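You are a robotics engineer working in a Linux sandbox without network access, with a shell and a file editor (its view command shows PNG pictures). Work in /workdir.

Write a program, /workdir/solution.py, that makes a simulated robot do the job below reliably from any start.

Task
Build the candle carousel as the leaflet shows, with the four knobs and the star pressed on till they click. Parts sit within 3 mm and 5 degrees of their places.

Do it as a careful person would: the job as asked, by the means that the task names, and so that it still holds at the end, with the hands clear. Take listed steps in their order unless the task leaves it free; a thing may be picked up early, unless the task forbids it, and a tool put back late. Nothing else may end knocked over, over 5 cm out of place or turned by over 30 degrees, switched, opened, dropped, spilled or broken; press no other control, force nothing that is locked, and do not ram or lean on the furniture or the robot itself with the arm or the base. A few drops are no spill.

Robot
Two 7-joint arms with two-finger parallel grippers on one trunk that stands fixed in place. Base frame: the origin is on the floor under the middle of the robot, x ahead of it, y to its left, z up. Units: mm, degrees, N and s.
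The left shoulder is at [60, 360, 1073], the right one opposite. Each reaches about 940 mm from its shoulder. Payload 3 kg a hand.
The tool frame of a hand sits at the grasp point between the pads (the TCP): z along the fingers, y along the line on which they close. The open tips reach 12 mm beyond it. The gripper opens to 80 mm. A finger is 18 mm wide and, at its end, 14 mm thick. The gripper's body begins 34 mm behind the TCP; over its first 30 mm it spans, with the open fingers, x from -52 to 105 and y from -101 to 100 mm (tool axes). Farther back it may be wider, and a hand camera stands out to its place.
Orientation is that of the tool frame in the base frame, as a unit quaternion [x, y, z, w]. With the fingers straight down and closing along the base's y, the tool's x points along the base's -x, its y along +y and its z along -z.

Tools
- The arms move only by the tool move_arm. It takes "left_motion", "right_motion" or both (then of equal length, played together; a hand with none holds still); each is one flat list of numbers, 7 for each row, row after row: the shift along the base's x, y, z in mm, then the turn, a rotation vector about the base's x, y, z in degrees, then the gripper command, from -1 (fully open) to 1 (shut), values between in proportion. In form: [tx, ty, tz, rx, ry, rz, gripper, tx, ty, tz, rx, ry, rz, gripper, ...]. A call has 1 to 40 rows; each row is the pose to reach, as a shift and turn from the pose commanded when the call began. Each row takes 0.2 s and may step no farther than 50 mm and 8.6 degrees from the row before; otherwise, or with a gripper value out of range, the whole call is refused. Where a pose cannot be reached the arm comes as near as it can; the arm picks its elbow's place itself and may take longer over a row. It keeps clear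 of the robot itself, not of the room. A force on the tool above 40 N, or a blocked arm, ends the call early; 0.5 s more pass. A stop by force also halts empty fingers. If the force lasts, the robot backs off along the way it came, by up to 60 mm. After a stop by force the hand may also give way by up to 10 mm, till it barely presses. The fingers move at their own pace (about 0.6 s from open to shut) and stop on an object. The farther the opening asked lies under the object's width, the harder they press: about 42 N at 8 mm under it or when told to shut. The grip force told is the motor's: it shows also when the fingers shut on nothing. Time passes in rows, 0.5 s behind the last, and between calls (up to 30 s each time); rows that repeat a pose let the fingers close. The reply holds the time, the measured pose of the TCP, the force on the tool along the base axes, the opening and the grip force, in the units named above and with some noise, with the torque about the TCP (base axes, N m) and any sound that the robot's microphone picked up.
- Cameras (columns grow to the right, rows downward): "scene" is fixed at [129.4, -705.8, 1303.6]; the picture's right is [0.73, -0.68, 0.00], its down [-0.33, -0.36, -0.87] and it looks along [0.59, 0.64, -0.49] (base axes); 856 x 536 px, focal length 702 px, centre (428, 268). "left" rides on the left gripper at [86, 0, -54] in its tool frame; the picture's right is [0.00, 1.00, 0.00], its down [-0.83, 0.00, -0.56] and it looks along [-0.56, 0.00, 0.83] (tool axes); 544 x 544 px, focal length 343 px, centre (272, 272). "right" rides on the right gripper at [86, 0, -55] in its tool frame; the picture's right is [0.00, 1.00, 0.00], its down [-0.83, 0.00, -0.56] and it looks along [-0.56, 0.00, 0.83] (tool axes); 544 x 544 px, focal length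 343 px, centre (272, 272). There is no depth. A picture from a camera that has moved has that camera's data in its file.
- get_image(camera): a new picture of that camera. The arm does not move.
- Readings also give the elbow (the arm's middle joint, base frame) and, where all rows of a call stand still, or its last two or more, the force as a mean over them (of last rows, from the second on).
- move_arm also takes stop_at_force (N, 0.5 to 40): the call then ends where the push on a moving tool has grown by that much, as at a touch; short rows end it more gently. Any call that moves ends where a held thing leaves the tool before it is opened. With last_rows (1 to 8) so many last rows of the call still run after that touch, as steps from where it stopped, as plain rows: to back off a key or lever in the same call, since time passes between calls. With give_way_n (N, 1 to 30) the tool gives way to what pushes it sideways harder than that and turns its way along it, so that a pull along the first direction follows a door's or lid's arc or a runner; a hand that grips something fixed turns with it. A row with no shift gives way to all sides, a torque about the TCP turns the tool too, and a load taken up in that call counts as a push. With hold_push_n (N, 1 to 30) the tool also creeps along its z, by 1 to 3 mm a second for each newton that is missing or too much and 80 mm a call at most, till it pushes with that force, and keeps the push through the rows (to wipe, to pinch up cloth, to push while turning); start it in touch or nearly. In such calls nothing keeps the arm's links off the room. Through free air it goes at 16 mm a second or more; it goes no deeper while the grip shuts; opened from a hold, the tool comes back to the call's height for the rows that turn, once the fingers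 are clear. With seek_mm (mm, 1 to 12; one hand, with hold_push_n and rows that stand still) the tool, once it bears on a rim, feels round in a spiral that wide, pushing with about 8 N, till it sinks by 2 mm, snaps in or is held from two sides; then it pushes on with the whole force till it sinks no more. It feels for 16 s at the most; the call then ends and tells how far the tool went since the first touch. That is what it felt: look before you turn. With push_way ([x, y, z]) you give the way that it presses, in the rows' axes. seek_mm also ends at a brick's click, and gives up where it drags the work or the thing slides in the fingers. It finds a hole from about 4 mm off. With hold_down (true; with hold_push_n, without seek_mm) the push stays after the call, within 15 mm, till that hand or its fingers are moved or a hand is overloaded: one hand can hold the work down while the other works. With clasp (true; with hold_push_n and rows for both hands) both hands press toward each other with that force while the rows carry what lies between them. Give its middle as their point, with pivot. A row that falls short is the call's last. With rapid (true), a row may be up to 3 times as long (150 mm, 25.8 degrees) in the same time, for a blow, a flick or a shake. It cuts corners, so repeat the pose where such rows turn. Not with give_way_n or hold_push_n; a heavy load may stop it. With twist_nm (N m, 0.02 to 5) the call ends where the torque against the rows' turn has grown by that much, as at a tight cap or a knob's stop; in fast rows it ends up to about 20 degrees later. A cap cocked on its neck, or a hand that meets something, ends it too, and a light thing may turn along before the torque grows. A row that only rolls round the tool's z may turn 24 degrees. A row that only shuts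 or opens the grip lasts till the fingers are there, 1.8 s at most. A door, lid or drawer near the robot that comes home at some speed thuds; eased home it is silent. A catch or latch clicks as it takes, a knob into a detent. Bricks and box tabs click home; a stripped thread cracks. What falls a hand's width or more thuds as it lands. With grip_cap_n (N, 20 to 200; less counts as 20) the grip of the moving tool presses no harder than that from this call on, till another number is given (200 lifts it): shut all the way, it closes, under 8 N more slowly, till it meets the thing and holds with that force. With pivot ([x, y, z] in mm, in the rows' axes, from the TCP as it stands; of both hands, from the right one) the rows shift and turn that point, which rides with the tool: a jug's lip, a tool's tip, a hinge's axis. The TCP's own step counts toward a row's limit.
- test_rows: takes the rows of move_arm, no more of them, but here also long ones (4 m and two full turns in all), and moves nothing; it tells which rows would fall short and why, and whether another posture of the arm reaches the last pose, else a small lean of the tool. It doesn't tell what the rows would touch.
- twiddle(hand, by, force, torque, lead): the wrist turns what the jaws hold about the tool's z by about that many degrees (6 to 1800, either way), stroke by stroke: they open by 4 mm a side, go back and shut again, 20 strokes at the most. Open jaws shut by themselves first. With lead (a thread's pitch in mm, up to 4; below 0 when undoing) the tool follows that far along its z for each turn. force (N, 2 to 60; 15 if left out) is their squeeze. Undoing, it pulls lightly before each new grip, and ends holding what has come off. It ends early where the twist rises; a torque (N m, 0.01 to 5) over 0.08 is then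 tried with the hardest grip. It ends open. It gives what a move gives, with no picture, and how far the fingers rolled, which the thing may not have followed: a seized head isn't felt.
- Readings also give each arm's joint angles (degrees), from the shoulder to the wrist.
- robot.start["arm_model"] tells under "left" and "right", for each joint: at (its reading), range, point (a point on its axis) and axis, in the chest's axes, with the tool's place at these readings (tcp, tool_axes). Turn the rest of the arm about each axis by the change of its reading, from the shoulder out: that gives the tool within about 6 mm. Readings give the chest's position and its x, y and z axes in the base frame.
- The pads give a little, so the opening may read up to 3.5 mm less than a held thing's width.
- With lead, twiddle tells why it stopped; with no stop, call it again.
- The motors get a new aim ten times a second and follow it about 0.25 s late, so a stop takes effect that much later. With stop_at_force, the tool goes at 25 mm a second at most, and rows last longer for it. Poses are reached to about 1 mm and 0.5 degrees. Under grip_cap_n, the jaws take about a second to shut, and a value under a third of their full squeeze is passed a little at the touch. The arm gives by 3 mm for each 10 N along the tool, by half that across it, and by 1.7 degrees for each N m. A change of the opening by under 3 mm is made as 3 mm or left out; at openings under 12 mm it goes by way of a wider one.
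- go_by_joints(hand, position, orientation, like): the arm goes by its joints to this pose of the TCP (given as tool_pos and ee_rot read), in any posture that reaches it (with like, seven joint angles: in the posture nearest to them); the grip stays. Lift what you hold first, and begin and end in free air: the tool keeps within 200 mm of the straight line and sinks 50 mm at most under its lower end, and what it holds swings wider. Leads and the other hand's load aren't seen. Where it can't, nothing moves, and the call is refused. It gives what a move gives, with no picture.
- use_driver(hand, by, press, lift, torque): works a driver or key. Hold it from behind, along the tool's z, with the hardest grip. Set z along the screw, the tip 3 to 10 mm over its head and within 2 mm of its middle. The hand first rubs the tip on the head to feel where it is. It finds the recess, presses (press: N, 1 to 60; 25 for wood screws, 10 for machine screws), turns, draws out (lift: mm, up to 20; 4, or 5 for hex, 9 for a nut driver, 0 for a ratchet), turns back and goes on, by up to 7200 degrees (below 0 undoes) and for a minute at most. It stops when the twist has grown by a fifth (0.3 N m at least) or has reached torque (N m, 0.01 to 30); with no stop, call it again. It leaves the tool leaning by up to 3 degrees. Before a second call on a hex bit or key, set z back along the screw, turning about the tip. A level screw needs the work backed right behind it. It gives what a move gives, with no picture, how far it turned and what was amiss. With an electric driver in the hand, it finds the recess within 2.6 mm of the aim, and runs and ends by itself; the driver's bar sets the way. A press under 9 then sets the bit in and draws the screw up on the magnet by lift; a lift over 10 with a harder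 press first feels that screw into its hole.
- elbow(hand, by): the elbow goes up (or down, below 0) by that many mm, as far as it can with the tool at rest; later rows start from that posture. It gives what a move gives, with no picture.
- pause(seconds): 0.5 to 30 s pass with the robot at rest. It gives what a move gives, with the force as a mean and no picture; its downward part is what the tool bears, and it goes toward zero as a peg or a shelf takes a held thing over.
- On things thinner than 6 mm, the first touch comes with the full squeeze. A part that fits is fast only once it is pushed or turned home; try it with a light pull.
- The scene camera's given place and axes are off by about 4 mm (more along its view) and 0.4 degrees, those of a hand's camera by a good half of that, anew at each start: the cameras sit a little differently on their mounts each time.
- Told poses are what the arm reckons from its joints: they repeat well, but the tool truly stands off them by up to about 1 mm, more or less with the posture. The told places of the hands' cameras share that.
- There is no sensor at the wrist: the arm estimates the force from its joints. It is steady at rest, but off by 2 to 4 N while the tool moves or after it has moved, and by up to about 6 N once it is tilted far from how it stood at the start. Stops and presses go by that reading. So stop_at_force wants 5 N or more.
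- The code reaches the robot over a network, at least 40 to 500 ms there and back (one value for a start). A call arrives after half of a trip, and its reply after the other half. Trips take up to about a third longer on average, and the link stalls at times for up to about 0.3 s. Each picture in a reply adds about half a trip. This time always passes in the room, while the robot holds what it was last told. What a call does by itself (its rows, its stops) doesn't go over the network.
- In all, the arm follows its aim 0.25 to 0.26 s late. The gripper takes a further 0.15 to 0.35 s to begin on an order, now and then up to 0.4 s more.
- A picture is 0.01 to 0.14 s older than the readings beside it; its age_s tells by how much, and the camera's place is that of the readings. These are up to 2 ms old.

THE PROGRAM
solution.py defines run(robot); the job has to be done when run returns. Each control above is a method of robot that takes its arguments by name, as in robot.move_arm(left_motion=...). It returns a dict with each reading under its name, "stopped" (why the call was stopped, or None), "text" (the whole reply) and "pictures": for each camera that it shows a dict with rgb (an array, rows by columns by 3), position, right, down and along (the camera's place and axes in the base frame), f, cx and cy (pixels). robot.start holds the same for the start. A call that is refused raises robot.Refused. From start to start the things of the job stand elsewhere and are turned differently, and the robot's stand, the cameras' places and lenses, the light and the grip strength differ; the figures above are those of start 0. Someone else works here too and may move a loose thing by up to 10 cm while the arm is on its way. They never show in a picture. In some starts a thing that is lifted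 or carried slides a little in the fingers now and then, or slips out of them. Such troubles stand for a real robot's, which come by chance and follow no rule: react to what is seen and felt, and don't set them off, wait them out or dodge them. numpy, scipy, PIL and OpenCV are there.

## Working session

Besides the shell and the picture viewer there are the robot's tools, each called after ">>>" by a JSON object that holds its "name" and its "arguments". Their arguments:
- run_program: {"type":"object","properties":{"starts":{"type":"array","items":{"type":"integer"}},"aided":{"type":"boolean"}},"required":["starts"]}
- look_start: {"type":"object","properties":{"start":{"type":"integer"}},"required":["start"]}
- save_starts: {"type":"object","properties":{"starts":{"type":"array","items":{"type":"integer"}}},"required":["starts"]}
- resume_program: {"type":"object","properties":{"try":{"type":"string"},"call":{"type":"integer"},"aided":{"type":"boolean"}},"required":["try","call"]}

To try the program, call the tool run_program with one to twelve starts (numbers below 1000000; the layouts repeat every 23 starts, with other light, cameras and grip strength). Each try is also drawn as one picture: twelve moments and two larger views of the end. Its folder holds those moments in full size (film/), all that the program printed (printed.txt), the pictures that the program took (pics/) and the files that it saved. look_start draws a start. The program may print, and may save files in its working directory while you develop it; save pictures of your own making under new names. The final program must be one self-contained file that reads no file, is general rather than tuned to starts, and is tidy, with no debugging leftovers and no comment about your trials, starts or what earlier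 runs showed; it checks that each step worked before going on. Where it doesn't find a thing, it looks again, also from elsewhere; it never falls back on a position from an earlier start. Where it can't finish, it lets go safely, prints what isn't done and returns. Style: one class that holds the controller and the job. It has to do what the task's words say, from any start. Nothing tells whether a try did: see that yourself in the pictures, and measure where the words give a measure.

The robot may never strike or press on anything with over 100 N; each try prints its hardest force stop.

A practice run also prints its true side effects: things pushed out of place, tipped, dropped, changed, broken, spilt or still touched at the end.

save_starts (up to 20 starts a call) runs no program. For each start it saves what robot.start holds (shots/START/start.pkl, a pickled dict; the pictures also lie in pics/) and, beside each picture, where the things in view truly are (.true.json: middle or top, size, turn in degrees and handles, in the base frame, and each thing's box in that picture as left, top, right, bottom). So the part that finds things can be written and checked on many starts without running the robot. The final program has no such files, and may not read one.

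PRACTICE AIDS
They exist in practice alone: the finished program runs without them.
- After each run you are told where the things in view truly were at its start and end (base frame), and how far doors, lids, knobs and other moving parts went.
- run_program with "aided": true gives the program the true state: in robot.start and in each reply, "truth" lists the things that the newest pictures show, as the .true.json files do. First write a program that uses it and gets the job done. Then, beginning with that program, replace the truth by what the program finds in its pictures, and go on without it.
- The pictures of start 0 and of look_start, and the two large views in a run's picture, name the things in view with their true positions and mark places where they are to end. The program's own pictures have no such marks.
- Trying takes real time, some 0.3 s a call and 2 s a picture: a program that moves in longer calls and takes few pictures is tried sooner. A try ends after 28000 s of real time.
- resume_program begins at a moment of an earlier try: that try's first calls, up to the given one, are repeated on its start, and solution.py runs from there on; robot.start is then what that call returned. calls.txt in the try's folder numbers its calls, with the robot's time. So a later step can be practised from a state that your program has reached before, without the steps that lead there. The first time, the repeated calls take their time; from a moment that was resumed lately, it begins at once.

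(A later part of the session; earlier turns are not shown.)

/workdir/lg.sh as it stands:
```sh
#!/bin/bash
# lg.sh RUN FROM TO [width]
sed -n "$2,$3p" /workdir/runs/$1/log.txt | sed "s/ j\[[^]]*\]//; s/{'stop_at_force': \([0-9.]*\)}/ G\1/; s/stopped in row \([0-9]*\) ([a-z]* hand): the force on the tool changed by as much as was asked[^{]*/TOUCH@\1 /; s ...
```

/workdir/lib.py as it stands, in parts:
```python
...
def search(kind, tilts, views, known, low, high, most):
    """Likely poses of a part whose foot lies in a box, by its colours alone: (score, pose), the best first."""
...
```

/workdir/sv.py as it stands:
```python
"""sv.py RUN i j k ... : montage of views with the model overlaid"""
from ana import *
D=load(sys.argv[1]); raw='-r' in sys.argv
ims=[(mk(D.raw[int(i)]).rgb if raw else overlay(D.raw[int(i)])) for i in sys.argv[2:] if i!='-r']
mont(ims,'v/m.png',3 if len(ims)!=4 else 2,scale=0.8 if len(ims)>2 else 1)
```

```bash
cd /workdir && ./lg.sh 022_start34 655 664 170; grep "stock star" runs/022_start34/log.txt | head -3;  ./lg.sh 022_start34 1255 1395 150 | grep -v "view\|inspect\|STATE\|w80.0\|plan_for"
```

```text
> bring_out   [886]
< bring_out False
STATE call 277
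> advance pillar  [889]
 < plan_for move[0.0 arm1 seat0 open34 pick(806.4 -227.0 855.8 | t179.8 az-31 yaw-165.0) put(684.2 34.0 865.0 | t180.0 az9 yaw-170.9)]
 < plan_for move[0.2 arm1 seat0 open34 pick(808.4 -172.0 855.9 | t179.8 az-6 yaw-165.0) put(684.2 34.0 865.0 | t180.0 az9 yaw-170.9)]
 < plan_for move[0.6 arm1 seat0 open34 pick(867.2 -173.9 861.2 | t159.3 az12 yaw-164.6) put(684.2 34.0 867.5 | t162.0 az24 yaw-155.9)]
   stock star(857.8 145.9 751.5 | t102.3 az11 yaw100.9) seat None
   stock star(857.8 145.9 751.5 | t102.3 az11 yaw100.9) seat None
   stock star(838.2 124.0 751.0 | t101.3 az35 yaw123.2) seat None
> advance star  [1705]
   = star(859.0 145.5 752.5 | t106.9 az16 yaw102.0)
 > shove star(859.0 145.5 752.5 | t106.9 az16 yaw102.0)  [1718]
  #506 1280s l n18 d(14.0 6.7 -9.6) -> [875.6, 189.8, 789.9] F[-3.4, -0.3, 0.7] w0.0  
  #507 1284s l n13 d(-0.2 0.4 -25.9) G6 -> [875.6, 190.6, 763.6] F[-2.3, -1.0, 2.0] w0.0  
  #508 1291s l n34 d(19.8 -35.0 0.4) G8 -> [894.9, 155.9, 764.0] F[-2.9, 0.9, 1.4] w0.0  
  #509 1293s l n4 d(0.0 0.0 30.0) -> [894.9, 155.9, 793.8] F[-2.7, -1.2, 0.2] w0.0  
 < shove True
> advance star  [1735]
   = star(859.0 145.4 752.4 | t106.7 az16 yaw102.5)
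 > shove star(859.0 145.4 752.4 | t106.7 az16 yaw102.5)  [1758]
  #518 1323s l n18 d(13.9 5.8 -8.6) -> [875.5, 189.8, 790.1] F[-2.5, -0.9, 0.8] w0.0  
  #519 1326s l n13 d(-0.1 0.4 -26.1) G6 -> [875.2, 190.3, 763.3] F[-2.3, -1.0, 2.4] w0.0  
  #520 1333s l n34 d(20.2 -34.8 0.7) G8 -> [895.8, 155.3, 764.1] F[-2.1, 0.2, 1.3] w0.0  
  #521 1335s l n4 d(0.0 0.0 30.0) -> [895.9, 155.6, 793.9] F[-2.2, 0.1, 1.4] w0.0  
 < shove True
> advance star  [1774]
   = star(859.0 145.2 752.3 | t106.6 az16 yaw102.6)
 > shove star(859.0 145.2 752.3 | t106.6 az16 yaw102.6)  [1798]
  #530 1365s l n17 d(-9.5 -9.4 17.1) -> [852.5, 176.5, 815.9] F[-2.4, -0.1, 1.5] w0.0  
  #531 1368s l n9 d(-4.0 -3.7 -23.8) -> [848.4, 172.5, 792.5] F[-2.0, -1.0, 3.0] w0.0  
  #532 1371s l n13 d(0.1 0.3 -26.5) G6 -> [848.5, 173.4, 765.5] F[-3.0, -1.3, 2.6] w0.0  
  #533 1378s l n34 d(20.0 -35.3 0.5) G8 -> [868.2, 137.6, 766.2] F[-3.0, -0.2, 1.3] w0.0  
  #534 1380s l n4 d(0.0 0.0 30.0) -> [868.3, 138.1, 796.2] F[-2.8, -1.2, 0.9] w0.0  
 < shove True
> advance star  [1817]
   = star(873.4 137.2 750.2 | t101.9 az40 yaw132.8)
 > shove star(873.4 137.2 750.2 | t101.9 az40 yaw132.8)  [1831]
  #540 1401s l n16 d(17.8 14.8 15.5) -> [887.9, 138.3, 836.4] F[-2.5, -0.9, 0.7] w0.0  
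  #541 1405s l n16 d(15.6 12.4 -52.4) -> [903.9, 150.5, 784.0] F[-2.6, -1.7, 1.5] w0.0  
  #542 1408s l n12 d(-0.4 0.2 -20.0) G6 -> [903.7, 150.9, 763.2] F[-2.7, 0.4, 2.1] w0.0  
  #543 1415s l n34 d(-37.8 -13.9 0.8) G8 -> [865.8, 136.6, 765.4] F[1.4, 0.9, 4.1] w0.0  
  #544 1417s l n4 d(0.0 0.0 30.0) -> [865.6, 137.4, 794.0] F[-2.3, -1.1, 1.0] w0.0  
 < shove True
> advance star  [1851]
  #545 1421s l n18 d(-13.3 20.0 15.6) -> [852.5, 156.4, 809.9] F[-1.9, -1.0, 1.1] w79.8  
  #546 1423s l n8 d(-4.6 7.6 -5.3) -> [847.6, 164.5, 804.9] F[-2.2, -0.1, 0.7] w79.8  
  #548 1427s l n14 d(-12.0 -16.5 6.2) -> [835.9, 147.6, 811.1] F[-2.7, -0.3, 0.3] w79.8  
   = star(849.9 129.0 750.1 | t101.2 az35 yaw127.0)
 > shove star(849.9 129.0 750.1 | t101.2 az35 yaw127.0)  [1865]
  #550 1437s l n16 d(31.7 9.0 5.2) -> [867.4, 157.1, 816.0] F[-2.2, -0.4, 0.9] w0.0  
  #551 1441s l n13 d(22.8 6.0 -36.0) -> [890.6, 163.2, 780.6] F[-3.2, -1.0, 2.5] w0.0  
  #552 1444s l n12 d(-0.4 -0.1 -20.6) G6 -> [889.7, 163.2, 759.1] F[-2.0, -1.9, 3.4] w0.0  
  #553 1447s l n33 d(-30.2 -25.8 0.9) G8 -> [876.9, 151.6, 760.1] F[-1.9, -1.0, 1.7] w0.0 the force on the tool passed its limit at 40 N (the readings
  #554 1449s l n4 d(0.0 0.0 30.0) -> [876.9, 152.0, 789.8] F[-2.7, -0.5, -0.7] w0.0  
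 < shove True
> advance star  [1881]
   = star(848.0 128.2 750.1 | t100.9 az36 yaw124.5)
 > shove star(848.0 128.2 750.1 | t100.9 az36 yaw124.5)  [1896]
  #560 1470s l n16 d(34.6 15.4 4.3) -> [867.3, 155.2, 816.4] F[-3.1, -1.2, 1.5] w0.0  
  #561 1474s l n13 d(24.5 11.0 -38.4) -> [891.9, 166.4, 778.6] F[-2.2, -1.5, 2.2] w0.0  
  #562 1477s l n12 d(-0.1 -0.2 -20.6) G6 -> [892.1, 166.3, 757.8] F[-1.5, -0.2, 2.2] w0.0  
  #563 1484s l n34 d(-30.9 -25.8 0.2) G8 -> [861.7, 140.4, 760.8] F[0.2, 0.1, 6.2] w0.0  
  #564 1486s l n4 d(0.0 0.0 30.0) -> [860.8, 140.3, 787.4] F[-2.8, -0.8, 1.3] w0.0  
 < shove True
> advance star  [1915]
  #565 1490s l n18 d(-23.3 2.9 17.5) -> [837.0, 143.1, 805.4] F[-1.5, -1.0, 1.1] w79.5  
  #566 1492s l n8 d(-7.2 1.1 -0.5) -> [830.2, 144.7, 805.1] F[-2.4, -0.7, 0.6] w79.5  
  #568 1496s l n14 d(-0.3 -19.9 4.0) -> [829.9, 124.9, 808.9] F[-0.6, -1.6, 0.5] w79.5  
   = star(836.3 120.4 750.2 | t101.6 az37 yaw125.9)
 > pick star(836.3 120.4 750.2 | t101.6 az37 yaw125.9) [1930]
  #570 1506s l n12 d(22.0 7.4 -32.0) -> [852.2, 132.1, 776.5] F[-2.1, -1.1, 1.0] w55.5  
  #572 1509s l n12 d(-0.3 0.1 -23.6) G6 -> [851.7, 131.9, 754.3] F[-0.5, -0.9, 3.9] w55.5  
  #573 1511s l n3 d(0.0 0.0 0.0) -> [851.8, 132.0, 754.3] F[-1.3, -0.8, 4.5] w39.0  
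     fit pick 0.42/503 (835.9 120.8 750.2 | t101.8 az37 yaw126.0) d[-0.4  0.4  0. ]
  #574 1513s l n6 d(0.0 0.0 22.0) -> [852.2, 132.3, 775.0] F[-2.3, -1.8, 1.8] w29.0 the held thing left the tool; the commanded pose is now the measur
 > set_down left (710.5 159.4 758.1 | t101.0 az90 yaw180.0)  [1942]
  #575 1517s l n16 d(-142.6 46.7 73.0) -> [709.6, 179.6, 848.4] F[-1.9, -1.0, 0.2] w0.0  
!! set_down: RuntimeError('the star slipped out of the hand')
!! advance: RuntimeError('the star slipped out of the hand')
```

```bash
cd /workdir && ./lg.sh 022_start34 1436 1487 170 | grep -v "inspect\|STATE\|w80.0"; echo;  ./lg.sh 022_start34 1536 1552 170 | grep -v "STATE\|w80.0"; ./lg.sh 022_start34 1601 1690 170 | grep -v "inspect\|STATE\|w80.0\|follow_base" | head -60
```

```text
> advance star  [1992]
    view 170 (831.6 143.7 812.6 | t156.3 az-15 yaw165.0)
    view 171 (845.1 160.1 805.4 | t155.6 az-60 yaw120.1)
   = star(839.4 123.5 750.2 | t101.4 az35 yaw124.1)
 < plan_for move[16.1 arm0 seatNone open56 pick(855.5 134.8 756.9 | t165.0 az-55 yaw125.2) put(688.5 218.0 765.0 | t159.6 az2 yaw-179.0)]
 > pick star(839.4 123.5 750.2 | t101.4 az35 yaw124.1) [2009]
  #609 1593s l n7 d(10.2 -24.9 -28.3) -> [855.2, 135.8, 777.4] F[-1.6, -1.0, 0.0] w56.0  
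    view 172 (855.0 135.7 777.5 | t165.2 az-55 yaw125.4)
  #611 1596s l n12 d(0.3 -0.9 -24.5) G6 -> [855.7, 134.7, 754.2] F[-1.0, -1.8, 3.0] w56.0  
  #612 1598s l n3 d(0.0 0.0 0.0) -> [855.9, 135.0, 754.2] F[-1.6, -1.9, 4.2] w39.0  
     fit pick 0.44/499 (839.0 124.2 750.2 | t101.6 az35 yaw124.1) d[-0.4  0.6 -0. ]
  #613 1600s l n6 d(0.0 0.0 22.0) -> [855.3, 134.5, 774.5] F[-1.8, -0.2, -0.3] w39.0  
 > set_down left (689.5 198.4 758.1 | t101.0 az90 yaw180.0)  [2017]
  #614 1604s l n15 d(-166.6 83.5 16.8) -> [689.1, 218.6, 791.8] F[-1.5, -1.5, 0.6] w39.0  
    view 173 (688.8 218.3 791.9 | t159.4 az1 yaw-178.9)
     fit measure_held 0.39/530 (690.4 199.2 787.3 | t101.4 az90 yaw179.9) d[ 0.8  0.5 -0.5]
  < measure_held True
  #616 1608s l n14 d(-1.4 -1.1 -30.0) G6.0 -> [687.9, 216.7, 763.2] F[-1.5, -0.3, 5.1] w39.0  
  #617 1609s l n3 d(0.0 0.0 0.0) -> [688.0, 217.0, 763.1] F[-1.6, 0.2, 4.7] w55.8  
  < let_go (689.8 197.6 758.5 | t100.7 az90 yaw-179.8)
  #618 1611s l n5 d(0.0 0.0 40.0) -> [687.4, 216.4, 801.2] F[-1.6, -0.6, 0.5] w56.0  
> advance star  [2028]
    view 174 (689.5 221.5 820.0 | t179.8 az-104 yaw179.9)
    view 175 (689.8 221.5 819.1 | t179.9 az-134 yaw105.0)
   = star(690.3 195.4 757.7 | t99.1 az92 yaw-179.3)
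 < plan_for move[3.1 arm0 seat0 open45 pick(689.3 224.6 766.1 | t146.0 az-88 yaw91.9) put(635.8 -34.9 944.7 | t114.9 az61 yaw61.1)]
 > pick star(690.3 195.4 757.7 | t99.1 az92 yaw-179.3) [2038]
  #623 1625s l n12 d(-0.5 3.1 -32.6) -> [689.6, 224.2, 785.8] F[-3.6, 0.2, 0.9] w45.0  
    view 176 (689.5 224.5 786.2 | t146.2 az-88 yaw92.1)
  #625 1629s l n12 d(-0.3 0.4 -23.7) G6 -> [689.5, 224.7, 763.3] F[-2.7, 0.7, 4.5] w45.0  
  #626 1631s l n3 d(0.0 0.0 0.0) -> [689.2, 224.8, 763.2] F[-2.5, 0.1, 4.8] w29.0  
     fit pick 0.23/489 (689.8 198.3 757.8 | t99.4 az92 yaw-178.9) d[-0.5  2.8  0.1]
  #627 1633s l n6 d(0.0 0.0 22.0) -> [689.5, 224.9, 784.2] F[-2.9, -0.8, -1.2] w29.0  
 > seat_part left [2051]
  > insert left [2051]
  #628 1635s l n20 d(-49.3 -242.2 200.0) -> [680.9, 182.8, 827.9] F[-2.4, -0.2, 0.1] w0.0 the held thing left the tool; the commanded pose is now the measured one 
!! insert: RuntimeError('the star slipped out of the hand')
!! seat_part: RuntimeError('the star slipped out of the hand')

> advance star  [2113]
 > inspect star(707.8 132.8 746.1 | t78.9 az51 yaw142.5)  [2113]
    view 191 (722.6 151.0 815.3 | t179.9 az-97 yaw-165.0)
    view 192 (722.5 151.3 816.3 | t179.7 az124 yaw105.2)
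   = star(708.0 132.6 747.4 | t80.5 az51 yaw141.9)
 < plan_for move[2.4 arm0 seat0 open45 pick(726.3 155.2 765.3 | t146.0 az-129 yaw51.1) put(636.4 -35.5 948.8 | t133.5 az65 yaw64.5)]
 > pick star(708.0 132.6 747.4 | t80.5 az51 yaw141.9) [2129]
  #665 1726s l n17 d(3.9 3.7 -30.6) -> [726.6, 154.6, 786.0] F[-2.7, 0.6, -0.5] w45.0  
  #666 1727s l n1 d(0.0 0.0 0.0){'hand': 'left', 'by': 300} -> [726.4, 155.0, 785.8] F[-1.6, 0.6, -1.3] w45.0  {'left hand out of reach, approached as far as the arm can'
    view 193 (726.5 155.4 785.8 | t145.6 az-128 yaw51.1)
!! pick: RuntimeError('the star has been moved')
     fit pick 0.31/464 (711.5 137.6 747.3 | t80.6 az51 yaw142.1) d[ 3.5  5.  -0.1]
!! advance: RuntimeError('the star has been moved')
> advance star  [2197]
    view 208 (722.2 150.8 815.5 | t179.9 az64 yaw-165.1)
    view 209 (723.0 150.8 816.6 | t179.9 az-68 yaw105.1)
   = star(708.0 132.9 747.4 | t79.9 az51 yaw141.6)
 < plan_for move[3.1 arm0 seat0 open45 pick(726.3 155.5 765.6 | t135.0 az-129 yaw-129.0) put(630.6 -18.7 948.7 | t145.2 az-24 yaw155.7)]
 > pick star(708.0 132.9 747.4 | t79.9 az51 yaw141.6) [2213]
  #705 1821s l n21 d(2.6 3.3 -21.4) -> [724.9, 154.1, 795.4] F[-1.6, -0.5, -0.7] w45.0  
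  #706 1824s l n9 d(1.4 1.4 -9.8) -> [726.8, 155.8, 785.1] F[-2.7, 0.6, 0.3] w45.0  
    view 210 (727.0 156.3 785.2 | t134.9 az-129 yaw-129.1)
  #708 1827s l n12 d(-0.2 -0.6 -23.5) G6 -> [726.8, 155.3, 763.2] F[-2.9, 1.1, 2.7] w45.0  
  #709 1829s l n3 d(0.0 0.0 0.0) -> [726.9, 155.7, 763.1] F[-3.3, 1.0, 3.2] w29.0  
     fit pick 0.47/518 (708.3 133.2 747.3 | t79.8 az50 yaw140.9) d[ 0.4  0.3 -0.1]
  #710 1830s l n6 d(0.0 0.0 22.0) -> [726.4, 155.6, 783.3] F[-1.5, 0.0, -2.4] w29.0  
 > seat_part left [2226]
  > insert left [2226]
  #711 1836s l n22 d(-83.7 -156.8 203.0) -> [642.9, -1.0, 987.5] F[-2.0, 0.0, 1.0] w29.0  
  #712 1837s l n5 d(-10.1 -18.7 -0.2) -> [632.6, -20.3, 986.5] F[-3.5, -0.1, 1.5] w29.0  
  #713 1838s l n1 d(0.2 0.6 0.8) G7.0 -> [632.1, -19.8, 987.1] F[-1.8, -1.2, 1.6] w29.0  
    view 211 (632.0 -19.3 987.9 | t145.4 az-24 yaw155.5)
     fit measure_held 0.50/595 (646.7 -23.6 955.4 | t5.2 az-152 yaw65.6) d[-0.4  2.4 -3.9]
   < measure_held True
     fit measure_seat 0.52/4322 (640.2 -23.1 894.9 | t0.4 az-44 yaw-81.2) d[-2.   0.8  0.4]
   < measure_seat (640.4 -23.3 917.4 | t0.4 az-44 yaw8.9)
  #715 1842s l n5 d(-3.4 1.6 -18.8) G7.0 -> [629.7, -17.4, 968.9] F[-2.9, -1.3, 2.8] w29.0  
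  #716 1846s l n19 d(-1.0 -0.8 -22.6) G7.0 -> [628.3, -18.6, 949.0] F[-5.0, 0.4, 7.5] w28.5  
   > push left  [2250]
  #717 1848s l n3 d(0.0 0.0 0.0) -> [628.0, -18.8, 949.0] F[-4.1, -0.9, 1.2] w44.5  
  < let_go (640.1 -24.0 916.1 | t0.3 az72 yaw70.8)
  #718 1850s l n5 d(0.0 0.0 45.0) -> [628.4, -18.9, 990.7] F[-3.3, -0.7, -0.7] w44.5  
    view 212 (628.0 -18.7 990.8 | t147.4 az-29 yaw157.6)
  > check_seat star(642.2 -23.9 916.9 | t0.1 az-25 yaw70.8) .  [2259]
   > stands_at star(642.2 -23.9 916.9 | t0.1 az-25 yaw70.8) .  [2259]
     fit stands_at 0.07/374 (643.0 -21.7 915.9 | t0.6 az-123 yaw164.0) d[ 0.7  2.2 -1. ]
  #720 1855s l n19 d(13.9 -5.0 15.2) -> [642.1, -23.4, 1006.4] F[-0.9, -1.1, -0.4] w79.5  
    view 213 (642.0 -23.5 1006.7 | t179.6 az-10 yaw90.4)
  #722 1859s l n15 d(0.2 -0.5 -0.5) -> [643.0, -24.1, 1005.9] F[-0.2, -0.6, 0.4] w79.5  
    view 214 (642.7 -24.2 1006.2 | t179.7 az-67 yaw164.6)
   > stands_at star(642.2 -23.9 916.9 | t0.1 az-25 yaw70.8) .  [2267]
     fit stands_at 0.06/626 (643.1 -25.1 914.3 | t0.2 az122 yaw126.7) d[ 0.8 -1.1 -2.6]
  < check_seat False
!! seat_part: RuntimeError('the star is not in its seat')
!! advance: RuntimeError('the star is not in its seat')
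> free_hands   [2268]
> take_stock   [2268]
  #724 1866s l n23 d(-73.0 514.1 -15.9) -> [569.6, 490.2, 989.6] F[-0.5, -0.2, 0.7] w79.5  
  #726 1869s l n11 d(150.4 -0.2 0.4) -> [719.6, 489.6, 989.8] F[-1.4, -0.5, 0.9] w79.5  
  #728 1872s l n12 d(0.4 -199.6 0.2) -> [720.4, 290.4, 990.3] F[-1.2, 0.4, 0.8] w79.5  
  #730 1875s l n11 d(-150.4 -0.4 -0.3) -> [570.2, 289.6, 990.0] F[-0.6, 0.5, 0.5] w79.5  
  #732 1879s l n12 d(-0.2 -199.6 0.0) -> [569.9, 90.0, 989.7] F[-1.2, 0.2, 0.0] w79.5  
  #734 1882s l n11 d(150.1 0.0 0.3) -> [719.6, 90.4, 989.9] F[-1.3, -0.5, -0.5] w79.5  
  #736 1887s l n21 d(-269.6 359.6 60.1) -> [450.3, 449.7, 1050.5] F[-0.8, 0.0, 0.9] w79.5  
 > check_seat star(642.4 -23.9 917.3 | t0.1 az-25 yaw9.0)  [2307]
  #750 1919s l n23 d(192.2 -473.4 -44.0) -> [642.9, -23.3, 1006.4] F[-2.0, -0.1, 1.0] w79.5  
  #752 1923s l n16 d(-0.4 -0.6 -0.1) -> [642.1, -24.6, 1006.8] F[-0.4, 0.7, 0.1] w79.5  
  > stands_at star(642.4 -23.9 917.3 | t0.1 az-25 yaw9.0) .  [2319]
     fit stands_at 0.06/619 (643.1 -24.6 913.1 | t0.7 az11 yaw124.9) d[ 0.6 -0.7 -4.2]
 < check_seat False
 > check_seat star(642.4 -23.9 917.3 | t0.1 az-25 yaw9.0)  [2320]
  #754 1926s l n6 d(0.4 0.7 -0.5) -> [642.7, -23.8, 1005.6] F[-0.8, -0.6, 0.4] w79.5  
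  #756 1930s l n15 d(-0.2 -0.1 0.7) -> [642.9, -23.5, 1006.5] F[-0.6, -0.2, 0.4] w79.5  
```

```bash
cd /workdir && python sv.py 022_start34 208 209 210 211 212 213; ./lg.sh 022_start45 1264 1371 170 | grep -v "inspect\|STATE\|w80.0\|w79\|stock [^s]\|stock sp"; ./lg.sh 022_start20 1159 1182 170 | grep -v "STATE\|w80.0"
```

```text
> advance star  [1770]
    view 150 (759.3 389.4 817.5 | t179.8 az-153 yaw-165.2)
    view 151 (758.5 389.3 817.2 | t179.8 az27 yaw120.4)
   = star(737.0 380.2 758.1 | t101.0 az23 yaw114.8)
 < plan_for move[10.7 arm0 seatNone open56 pick(755.1 388.0 764.9 | t165.0 az113 yaw113.3) put(739.2 307.8 764.9 | t157.3 az-151 yaw-151.6)]
 > pick star(737.0 380.2 758.1 | t101.0 az23 yaw114.8) [1784]
  #511 1372s l n8 d(-3.5 -1.5 -32.9) -> [754.4, 387.5, 784.3] F[1.2, 1.0, 0.5] w56.3  
    view 152 (754.3 387.8 784.1 | t164.9 az114 yaw113.1)
  #513 1376s l n12 d(0.6 0.5 -23.4) G6 -> [755.8, 388.4, 761.9] F[-0.6, -0.4, 2.6] w56.3  
  #514 1378s l n3 d(0.0 0.0 0.0) -> [755.8, 388.4, 761.9] F[-0.2, -0.3, 1.9] w38.8  
     fit pick 0.41/550 (736.8 380.8 758.1 | t101.1 az23 yaw114.9) d[-0.3  0.5 -0. ]
  #515 1380s l n6 d(0.0 0.0 22.0) -> [755.3, 388.4, 783.7] F[-1.0, 1.1, -1.2] w38.8  
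 > set_down left (747.8 290.1 758.1 | t101.0 az120 yaw-150.0)  [1796]
  #516 1385s l n22 d(-16.4 -80.8 7.0) -> [739.7, 307.3, 791.1] F[-0.9, 0.5, -2.0] w38.8  
    view 153 (739.7 307.6 790.4 | t156.8 az-152 yaw-151.8)
     fit measure_held 0.47/606 (749.5 291.2 784.3 | t100.9 az120 yaw-149.9) d[1.  1.1 2.7]
  < measure_held True
  #518 1389s l n13 d(-1.6 -0.7 -28.2) G6.0 -> [738.2, 307.3, 762.6] F[-0.5, 1.2, -0.4] w38.8  
  #519 1391s l n3 d(0.0 0.0 0.0) -> [738.2, 307.4, 762.6] F[-0.6, 1.2, -0.3] w55.6  
  < let_go (747.9 290.8 756.7 | t100.8 az120 yaw-150.0)
  #520 1392s l n5 d(0.0 0.0 40.0) -> [737.9, 306.7, 802.8] F[-0.4, 0.6, -0.3] w55.6  
> advance star  [1808]
    view 154 (735.5 311.1 816.4 | t179.8 az6 yaw-165.1)
    view 155 (736.0 311.1 817.0 | t179.7 az146 yaw120.1)
   = star(745.4 289.8 757.9 | t100.0 az119 yaw-149.9)
 < plan_for move[3.1 arm0 seat0 open45 pick(731.5 315.3 765.8 | t146.0 az-61 yaw118.6) put(638.0 106.2 943.7 | t114.0 az85 yaw85.2)]
 > pick star(745.4 289.8 757.9 | t100.0 az119 yaw-149.9) [1817]
  #525 1405s l n10 d(-4.8 3.9 -31.7) -> [731.9, 315.1, 786.2] F[1.7, -1.1, -1.7] w44.8  
    view 156 (731.3 315.5 785.7 | t146.2 az-61 yaw118.6)
!! pick: RuntimeError('the star has been moved')
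     fit pick 0.26/509 (742.6 295.1 757.6 | t100.0 az118 yaw-150.1) d[-2.8  5.4 -0.2]
!! advance: RuntimeError('the star has been moved')
> free_hands   [1821]
   stock star(745.3 290.5 757.7 | t99.6 az119 yaw-149.4) seat None
> advance star  [1869]
    view 169 (733.5 311.6 818.6 | t179.8 az130 yaw-164.9)
    view 170 (734.1 310.8 818.7 | t179.5 az165 yaw120.0)
   = star(745.1 290.2 757.8 | t99.9 az119 yaw-149.9)
 < plan_for move[5.1 arm0 seat0 open45 pick(731.1 315.7 765.8 | t146.0 az-61 yaw118.6) put(638.1 105.0 946.0 | t114.1 az85 yaw84.7)]
 > pick star(745.1 290.2 757.8 | t99.9 az119 yaw-149.9) [1891]
  #557 1483s l n10 d(-3.4 4.8 -33.2) -> [730.6, 316.1, 785.1] F[1.6, 0.0, -1.6] w44.8  
  #558 1485s l n1 d(0.0 0.0 0.0){'hand': 'left', 'by': 300} -> [730.9, 316.3, 785.3] F[1.3, 0.5, -2.4] w44.8  {'left hand out of reach, approached as far as the arm can':
    view 171 (730.3 316.3 784.7 | t145.7 az-61 yaw118.6)
  #560 1489s l n12 d(0.2 -0.6 -23.5) G6 -> [731.3, 315.4, 763.0] F[1.1, 1.0, 1.6] w44.8  
  #561 1491s l n3 d(0.0 0.0 0.0) -> [731.3, 315.7, 763.0] F[1.1, 1.2, 2.5] w28.7  
     fit pick 0.27/503 (742.6 295.0 757.6 | t100.0 az118 yaw-150.1) d[-2.4  4.8 -0.2]
  #562 1493s l n6 d(0.0 0.0 22.0) -> [730.9, 315.2, 783.7] F[-0.5, -0.2, -2.4] w28.7  
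 > seat_part left [1904]
  > insert left [1904]
  #563 1498s l n21 d(-87.4 -195.9 201.8) -> [644.0, 119.6, 985.3] F[-0.1, -0.4, -0.5] w28.7  
  #564 1499s l n4 d(-5.7 -11.9 0.2) -> [638.1, 108.7, 985.8] F[0.0, -0.8, -1.3] w0.0 the held thing left the tool; the commanded pose is now the measured one 
!! insert: RuntimeError('the star slipped out of the hand')
!! seat_part: RuntimeError('the star slipped out of the hand')
!! advance: RuntimeError('the star slipped out of the hand')
> advance fan  [1574]
 > inspect fan(820.0 448.5 750.8 | t0.4 az55 yaw30.0)  [1574]
  #462 1183s l n19 d(213.1 371.5 -94.9) -> [806.0, 423.1, 840.3] F[-2.6, -1.7, 0.9] w79.6  
  #463 1184s l n4 d(14.0 25.5 -13.5) -> [819.6, 449.5, 826.9] F[-1.9, -0.8, 0.7] w79.6  
    view 130 (819.8 449.5 826.6 | t179.8 az80 yaw-149.9)
  #465 1188s l n16 d(0.4 -0.9 -0.1) -> [819.8, 448.4, 826.6] F[-1.7, -1.0, 0.7] w79.6  
    view 131 (819.6 448.2 826.4 | t179.8 az-35 yaw135.1)
   = fan(820.2 448.9 747.8 | t0.7 az40 yaw30.0)
 < plan_for move[0.1 arm0 seat0 open39 pick(820.4 449.1 777.9 | t170.6 az10 yaw-167.9) put(642.4 103.4 924.1 | t170.0 az-57 yaw123.4)]
 > pick fan(820.2 448.9 747.8 | t0.7 az40 yaw30.0) [1584]
  #467 1194s l n14 d(0.6 0.7 -28.7) -> [820.6, 449.1, 797.9] F[-0.6, -0.2, 1.6] w39.6  
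    view 132 (820.6 449.1 797.9 | t170.6 az10 yaw-168.1)
  #469 1197s l n12 d(-0.2 0.1 -20.0) G6 -> [820.9, 449.2, 778.0] F[-0.8, -0.5, 0.9] w39.6  
  #470 1199s l n3 d(0.0 0.0 0.0) -> [820.9, 449.2, 778.1] F[-1.0, -0.4, 0.9] w22.5  
     fit pick 0.45/5532 (818.3 448.6 749.5 | t0.7 az35 yaw30.0) d[-1.9 -0.4  1.7]
  #471 1201s l n6 d(0.0 0.0 22.0) -> [820.7, 449.3, 799.9] F[-0.7, -1.3, -2.5] w22.5  
 > seat_part left [1594]
  > insert left [1594]
  #472 1205s l n21 d(-178.3 -345.9 186.1) -> [642.3, 103.8, 986.0] F[-0.4, -0.2, 0.7] w0.0 the held thing left the tool; the commanded pose is now the measured one 
!! insert: RuntimeError('the fan slipped out of the hand')
!! seat_part: RuntimeError('the fan slipped out of the hand')
!! advance: RuntimeError('the fan slipped out of the hand')
```

View /workdir/v/m.png

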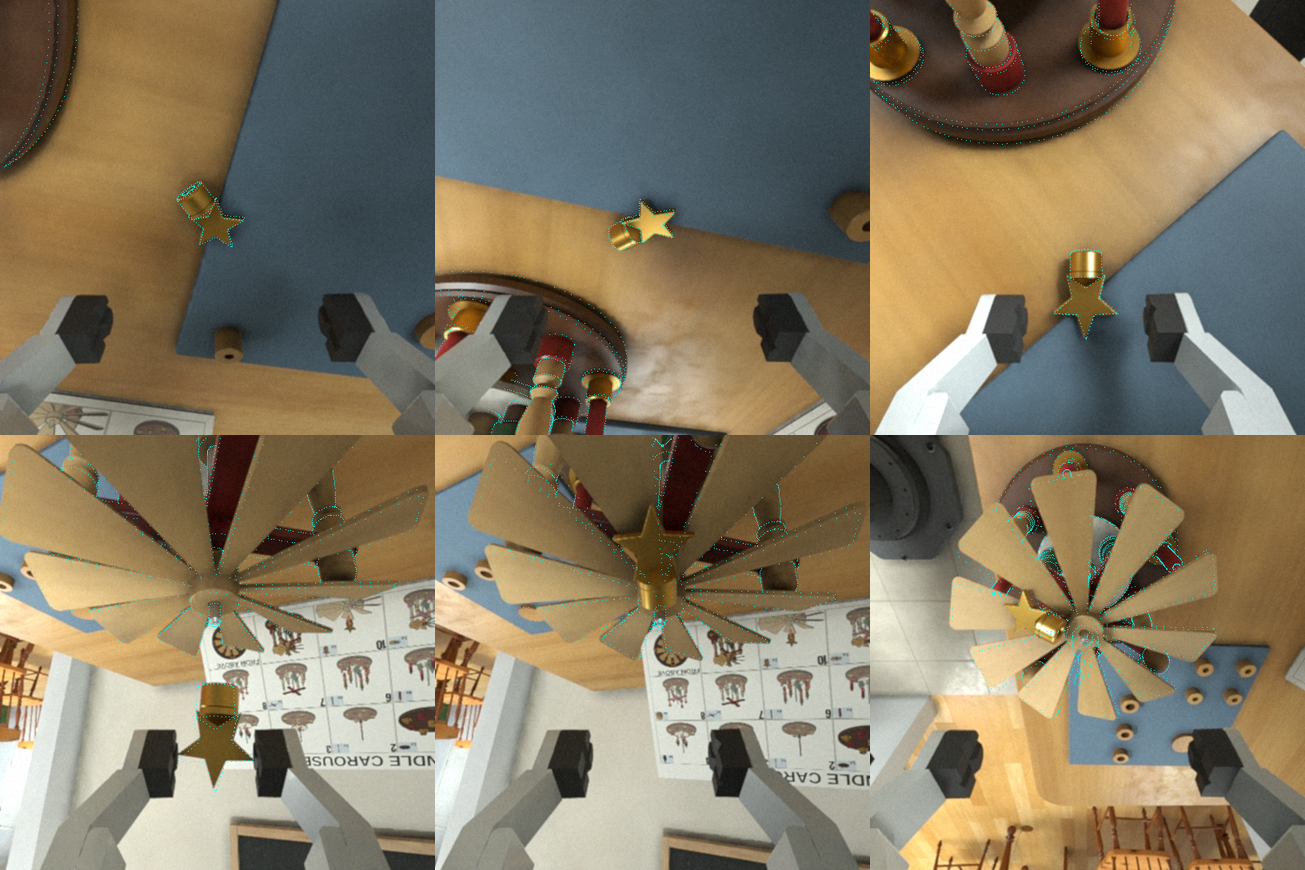

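```bash
cd /workdir && cat > t67.py <<'E'
import glob,re,sys
kind=sys.argv[1]
for f in sorted(sum((glob.glob('runs/%s_*/log.txt'%r) for r in sys.argv[2:]),[])):
    L=open(f).read().split('\n'); out=[]; mv=None; cur=None
    for l in L:
        m=re.search(r'plan_for move\[(\S+) arm(\d) seat(\w+) open(\d+) pick\(.*?t([\d.]+) .*put\(.*?t([\d.]+)',l)
        if m: mv=m
        m=re.search(r'> pick (\w+)\(.*?t([\d.]+) .*move\[(\S+) arm(\d) seat(\w+) open(\d+) pick\(.*?t([\d.]+) .*put\(.*?t([\d.]+)',l)
        if m:
            cur=None
            if m[1]==kind: cur=['t%.0f o%s %.0f>%.0f %s'%(float(m[2]),m[6],180-float(m[7]),180-float(m[8]),'SEAT' if m[5]!='None' else '')]; out.append(cur)
        if cur is None: continue
        m=re.search(r'> set_down \w+ \(.*?t([\d.]+)',l)
        if m: cur.append('down t%.0f'%float(m[1]))
        m=re.search(r"!! (pick|insert|set_down|seat_part): RuntimeError\('the \w+ (.*)'",l)
        if m and m[2] not in cur: cur.append(m[2])
        if 'seek_mm' in l: cur.append('seek')
        if '< check_seat True' in l: cur.append('OK')
    if kind=='star' or any(len(c)>2 or c[-1]!='OK' for c in out): print(f.split('/')[1].replace('start',''),' | '.join(' '.join(c) for c in out if kind=='star' or c[1:]!=['OK'] or not c[0].startswith(('t0 ','t1 ','t2 '))))
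E
python t67.py star 012 013 014 015 021 022; echo; python t67.py knob 014 015 021 022
```

```text
012_2 t101 o32 30>55  down t16 | t102 o32 30>56  down t16
013_2 t99 o45 34>65 SEAT OK
014_0 t102 o45 34>68 SEAT OK
014_13 
014_3 t101 o45 25>67  down t9 | t1 o19 1>0 SEAT OK
014_6 
014_7 t98 o45 34>64 SEAT OK
014_9 
015_1 t98 o45 34>64 SEAT OK
015_10 t101 o45 18>74  cannot be got at | t101 o45 18>74  cannot be got at | t101 o45 18>74  cannot be got at | t101 o45 18>74  cannot be got at | t101 o45 18>74  cannot be got at
015_12 
015_15 t102 o45 10>12  down t101 | t100 o45 34>66 SEAT OK
015_19 
015_5 
015_8 t101 o45 45>56 SEAT seek OK
015_9 t101 o45 45>56 SEAT seek OK
021_25 t100 o45 34>66 SEAT OK
021_27 
021_34 
021_36 t101 o45 0>8  down t101 | t101 o45 45>56 SEAT seek is not in its seat OK OK OK OK
021_37 t100 o45 0>5  down t101 | t99 o45 34>65 SEAT OK
021_39 t99 o45 30>69 SEAT slipped out of the hand | t101 o38 45>56 SEAT OK
021_40 
021_45 t101 o38 18>19  down t101 | t101 o45 45>56 SEAT seek is not in its seat OK OK OK OK OK OK
022_18 t101 o45 45>56 SEAT OK
022_20 
022_27 t94 o56 15>7  down t101 | t100 o45 34>66 SEAT OK
022_34 t102 o56 15>21  down t101 slipped out of the hand | t101 o56 15>20  down t101 | t99 o45 34>65 SEAT slipped out of the hand | t80 o45 34>46 SEAT has been moved | t80 o45 45>35 SEAT is not in its seat
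022_36 t101 o45 0>7  down t101 | t99 o45 34>65 SEAT OK
022_40 t100 o45 45>55 SEAT OK
022_45 t101 o56 15>23  down t101 | t100 o45 34>66 SEAT has been moved | t100 o45 34>66 SEAT slipped out of the hand

014_0 t0 o28 34>34 SEAT seek OK
014_3 t1 o35 1>0 SEAT has been moved | t24 o35 13>34 SEAT OK
015_5 t179 o35 32>59  down t90 | t88 o35 10>78 SEAT has been moved
015_9 t85 o35 45>40 SEAT seek OK | t3 o35 22>20 SEAT OK
021_27 t3 o35 10>10 SEAT OK | t85 o35 45>40 SEAT seek seek seek seek does not go on down t85 | t88 o35 18>69 SEAT OK
021_37 t30 o35 20>10 SEAT OK | t88 o35 45>43 SEAT seek seek seek seek does not go on down t88 | t82 o35 45>37 SEAT seek seek seek seek does not go on down t82 | t83 o35 10>73 SEAT has turned in the hand down t83 | t90 o35 10>80 SEAT OK
022_18 t28 o35 18>45  down t0
022_34 t89 o37 0>1  down t90 | t87 o35 30>57 SEAT OK
022_40 t88 o35 18>70 SEAT OK | t89 o35 0>1  down t90 | t86 o35 30>56 SEAT OK
```

```bash
cd /workdir && cat t51.py; python t51.py 022_start45 154 741 300 755 22 022_start45 155 741 300 755 22 022_start45 156 741 300 755 22 022_start45 171 741 300 755 22 022_start34 174 690 212 755 22 022_start34 175 690 212 755 22 022_start34 176 690 212 755 22 022_start34 211 640 -22 970 30
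```

```text
from ana import *
def fitted(d,items):
    v=mk(d); im=cv2.resize(v.rgb,None,fx=2,fy=2,interpolation=cv2.INTER_CUBIC)
    for i,(sh,w) in enumerate(items):
        e=visible_edges(sh,w,v,items[:i]+items[i+1:],most=200)
        for q in project(v,apply(w,sh.point[e.index])): im[int(round(2*q[1]+.5)),int(round(2*q[0]+.5))]=(0,255,255)
    return im
def crop(d,point,half=110,items=None,scale=2):
    v=mk(d); 
    if items is None:
        items=[(PARTS[k].shape,p) for k,p,s in d['things']]+([(PARTS[d['held'][0]].shape,d['tool']@d['held'][1])] if d['held'] else [])
    im=cv2.copyMakeBorder(fitted(d,items),400,400,400,400,cv2.BORDER_CONSTANT); x,y=(2*project(v,np.array(point,float))).astype(int)+400
    return cv2.resize(im[y-2*half:y+2*half,x-2*half:x+2*half],(440,440),interpolation=cv2.INTER_AREA if half>110 else cv2.INTER_CUBIC)
if __name__=='__main__':
    a=sys.argv[1:]; ims=[]
    for run,i,x,y,z,h in zip(*[iter(a)]*6): ims.append(crop(load('021_start'+run if len(run)<4 else run).raw[int(i)],(float(x),float(y),float(z)),int(h)))
    mont(ims,'v/m.png',3 if len(ims)!=4 else 2,scale=1)
```

View /workdir/v/m.png

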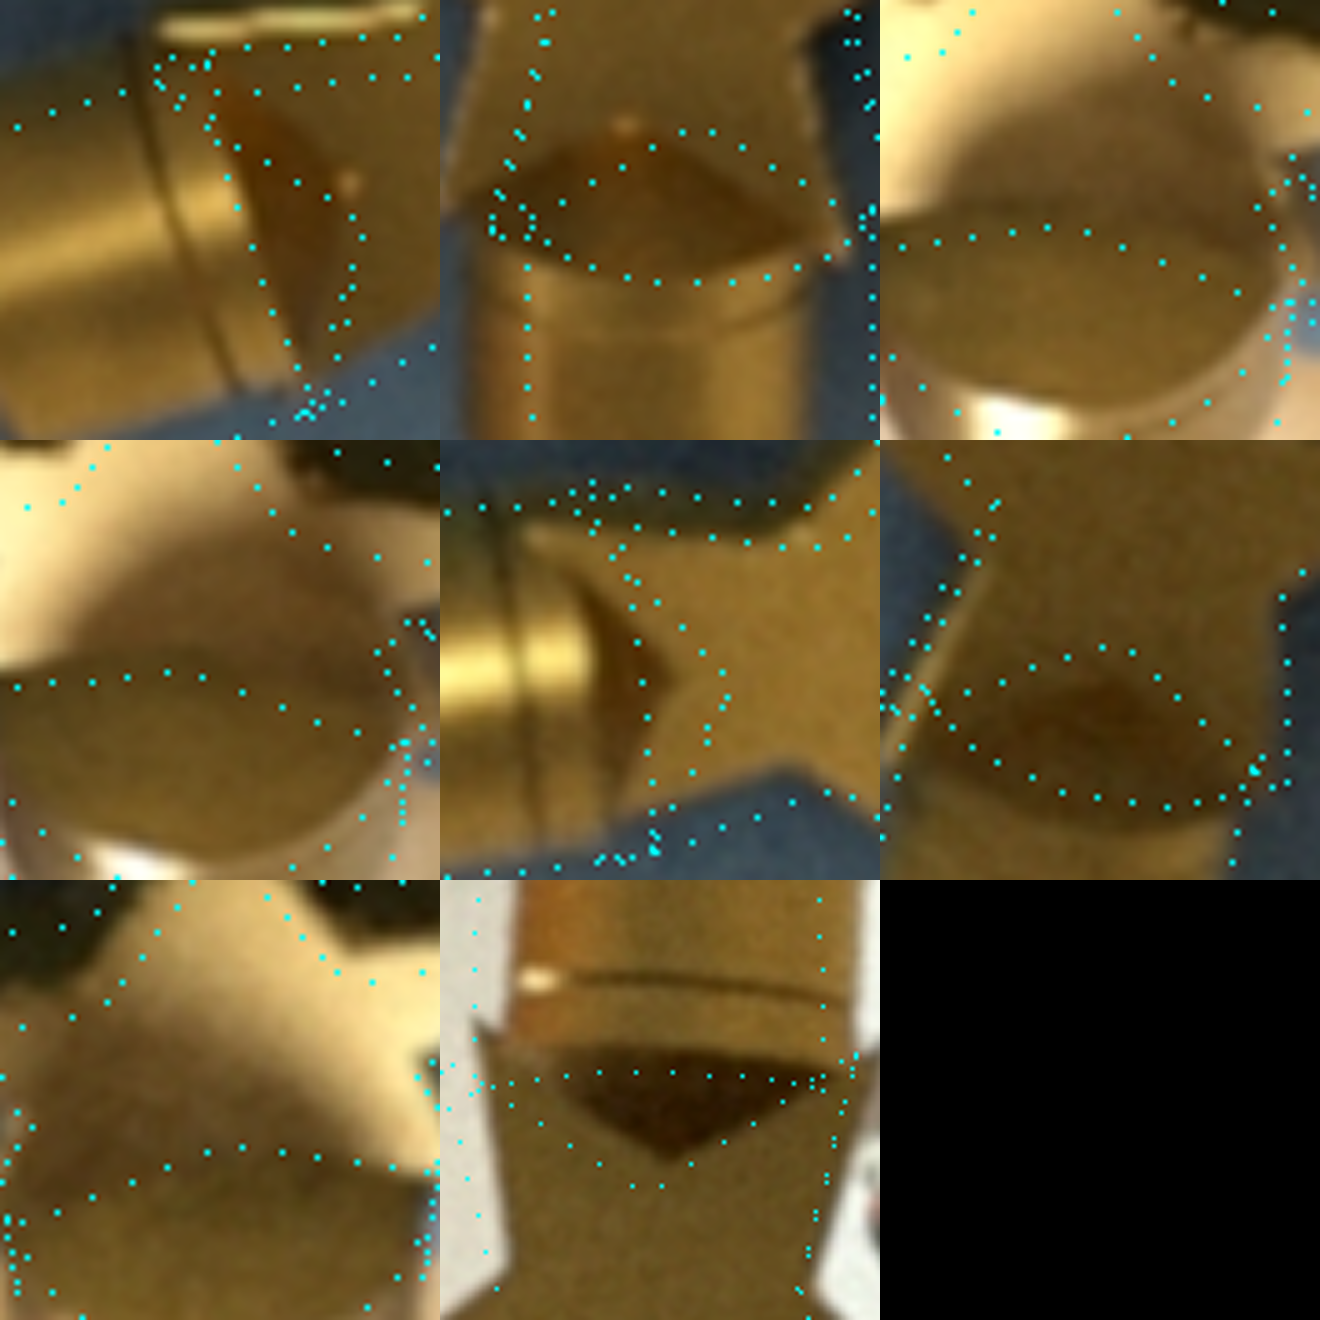

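```bash
cd /workdir && python t51.py 022_start45 169 735 308 753 75 022_start45 171 735 308 753 95 022_start34 176 690 214 753 95 022_start34 211 640 -22 972 95
```

```text
(no output)
```

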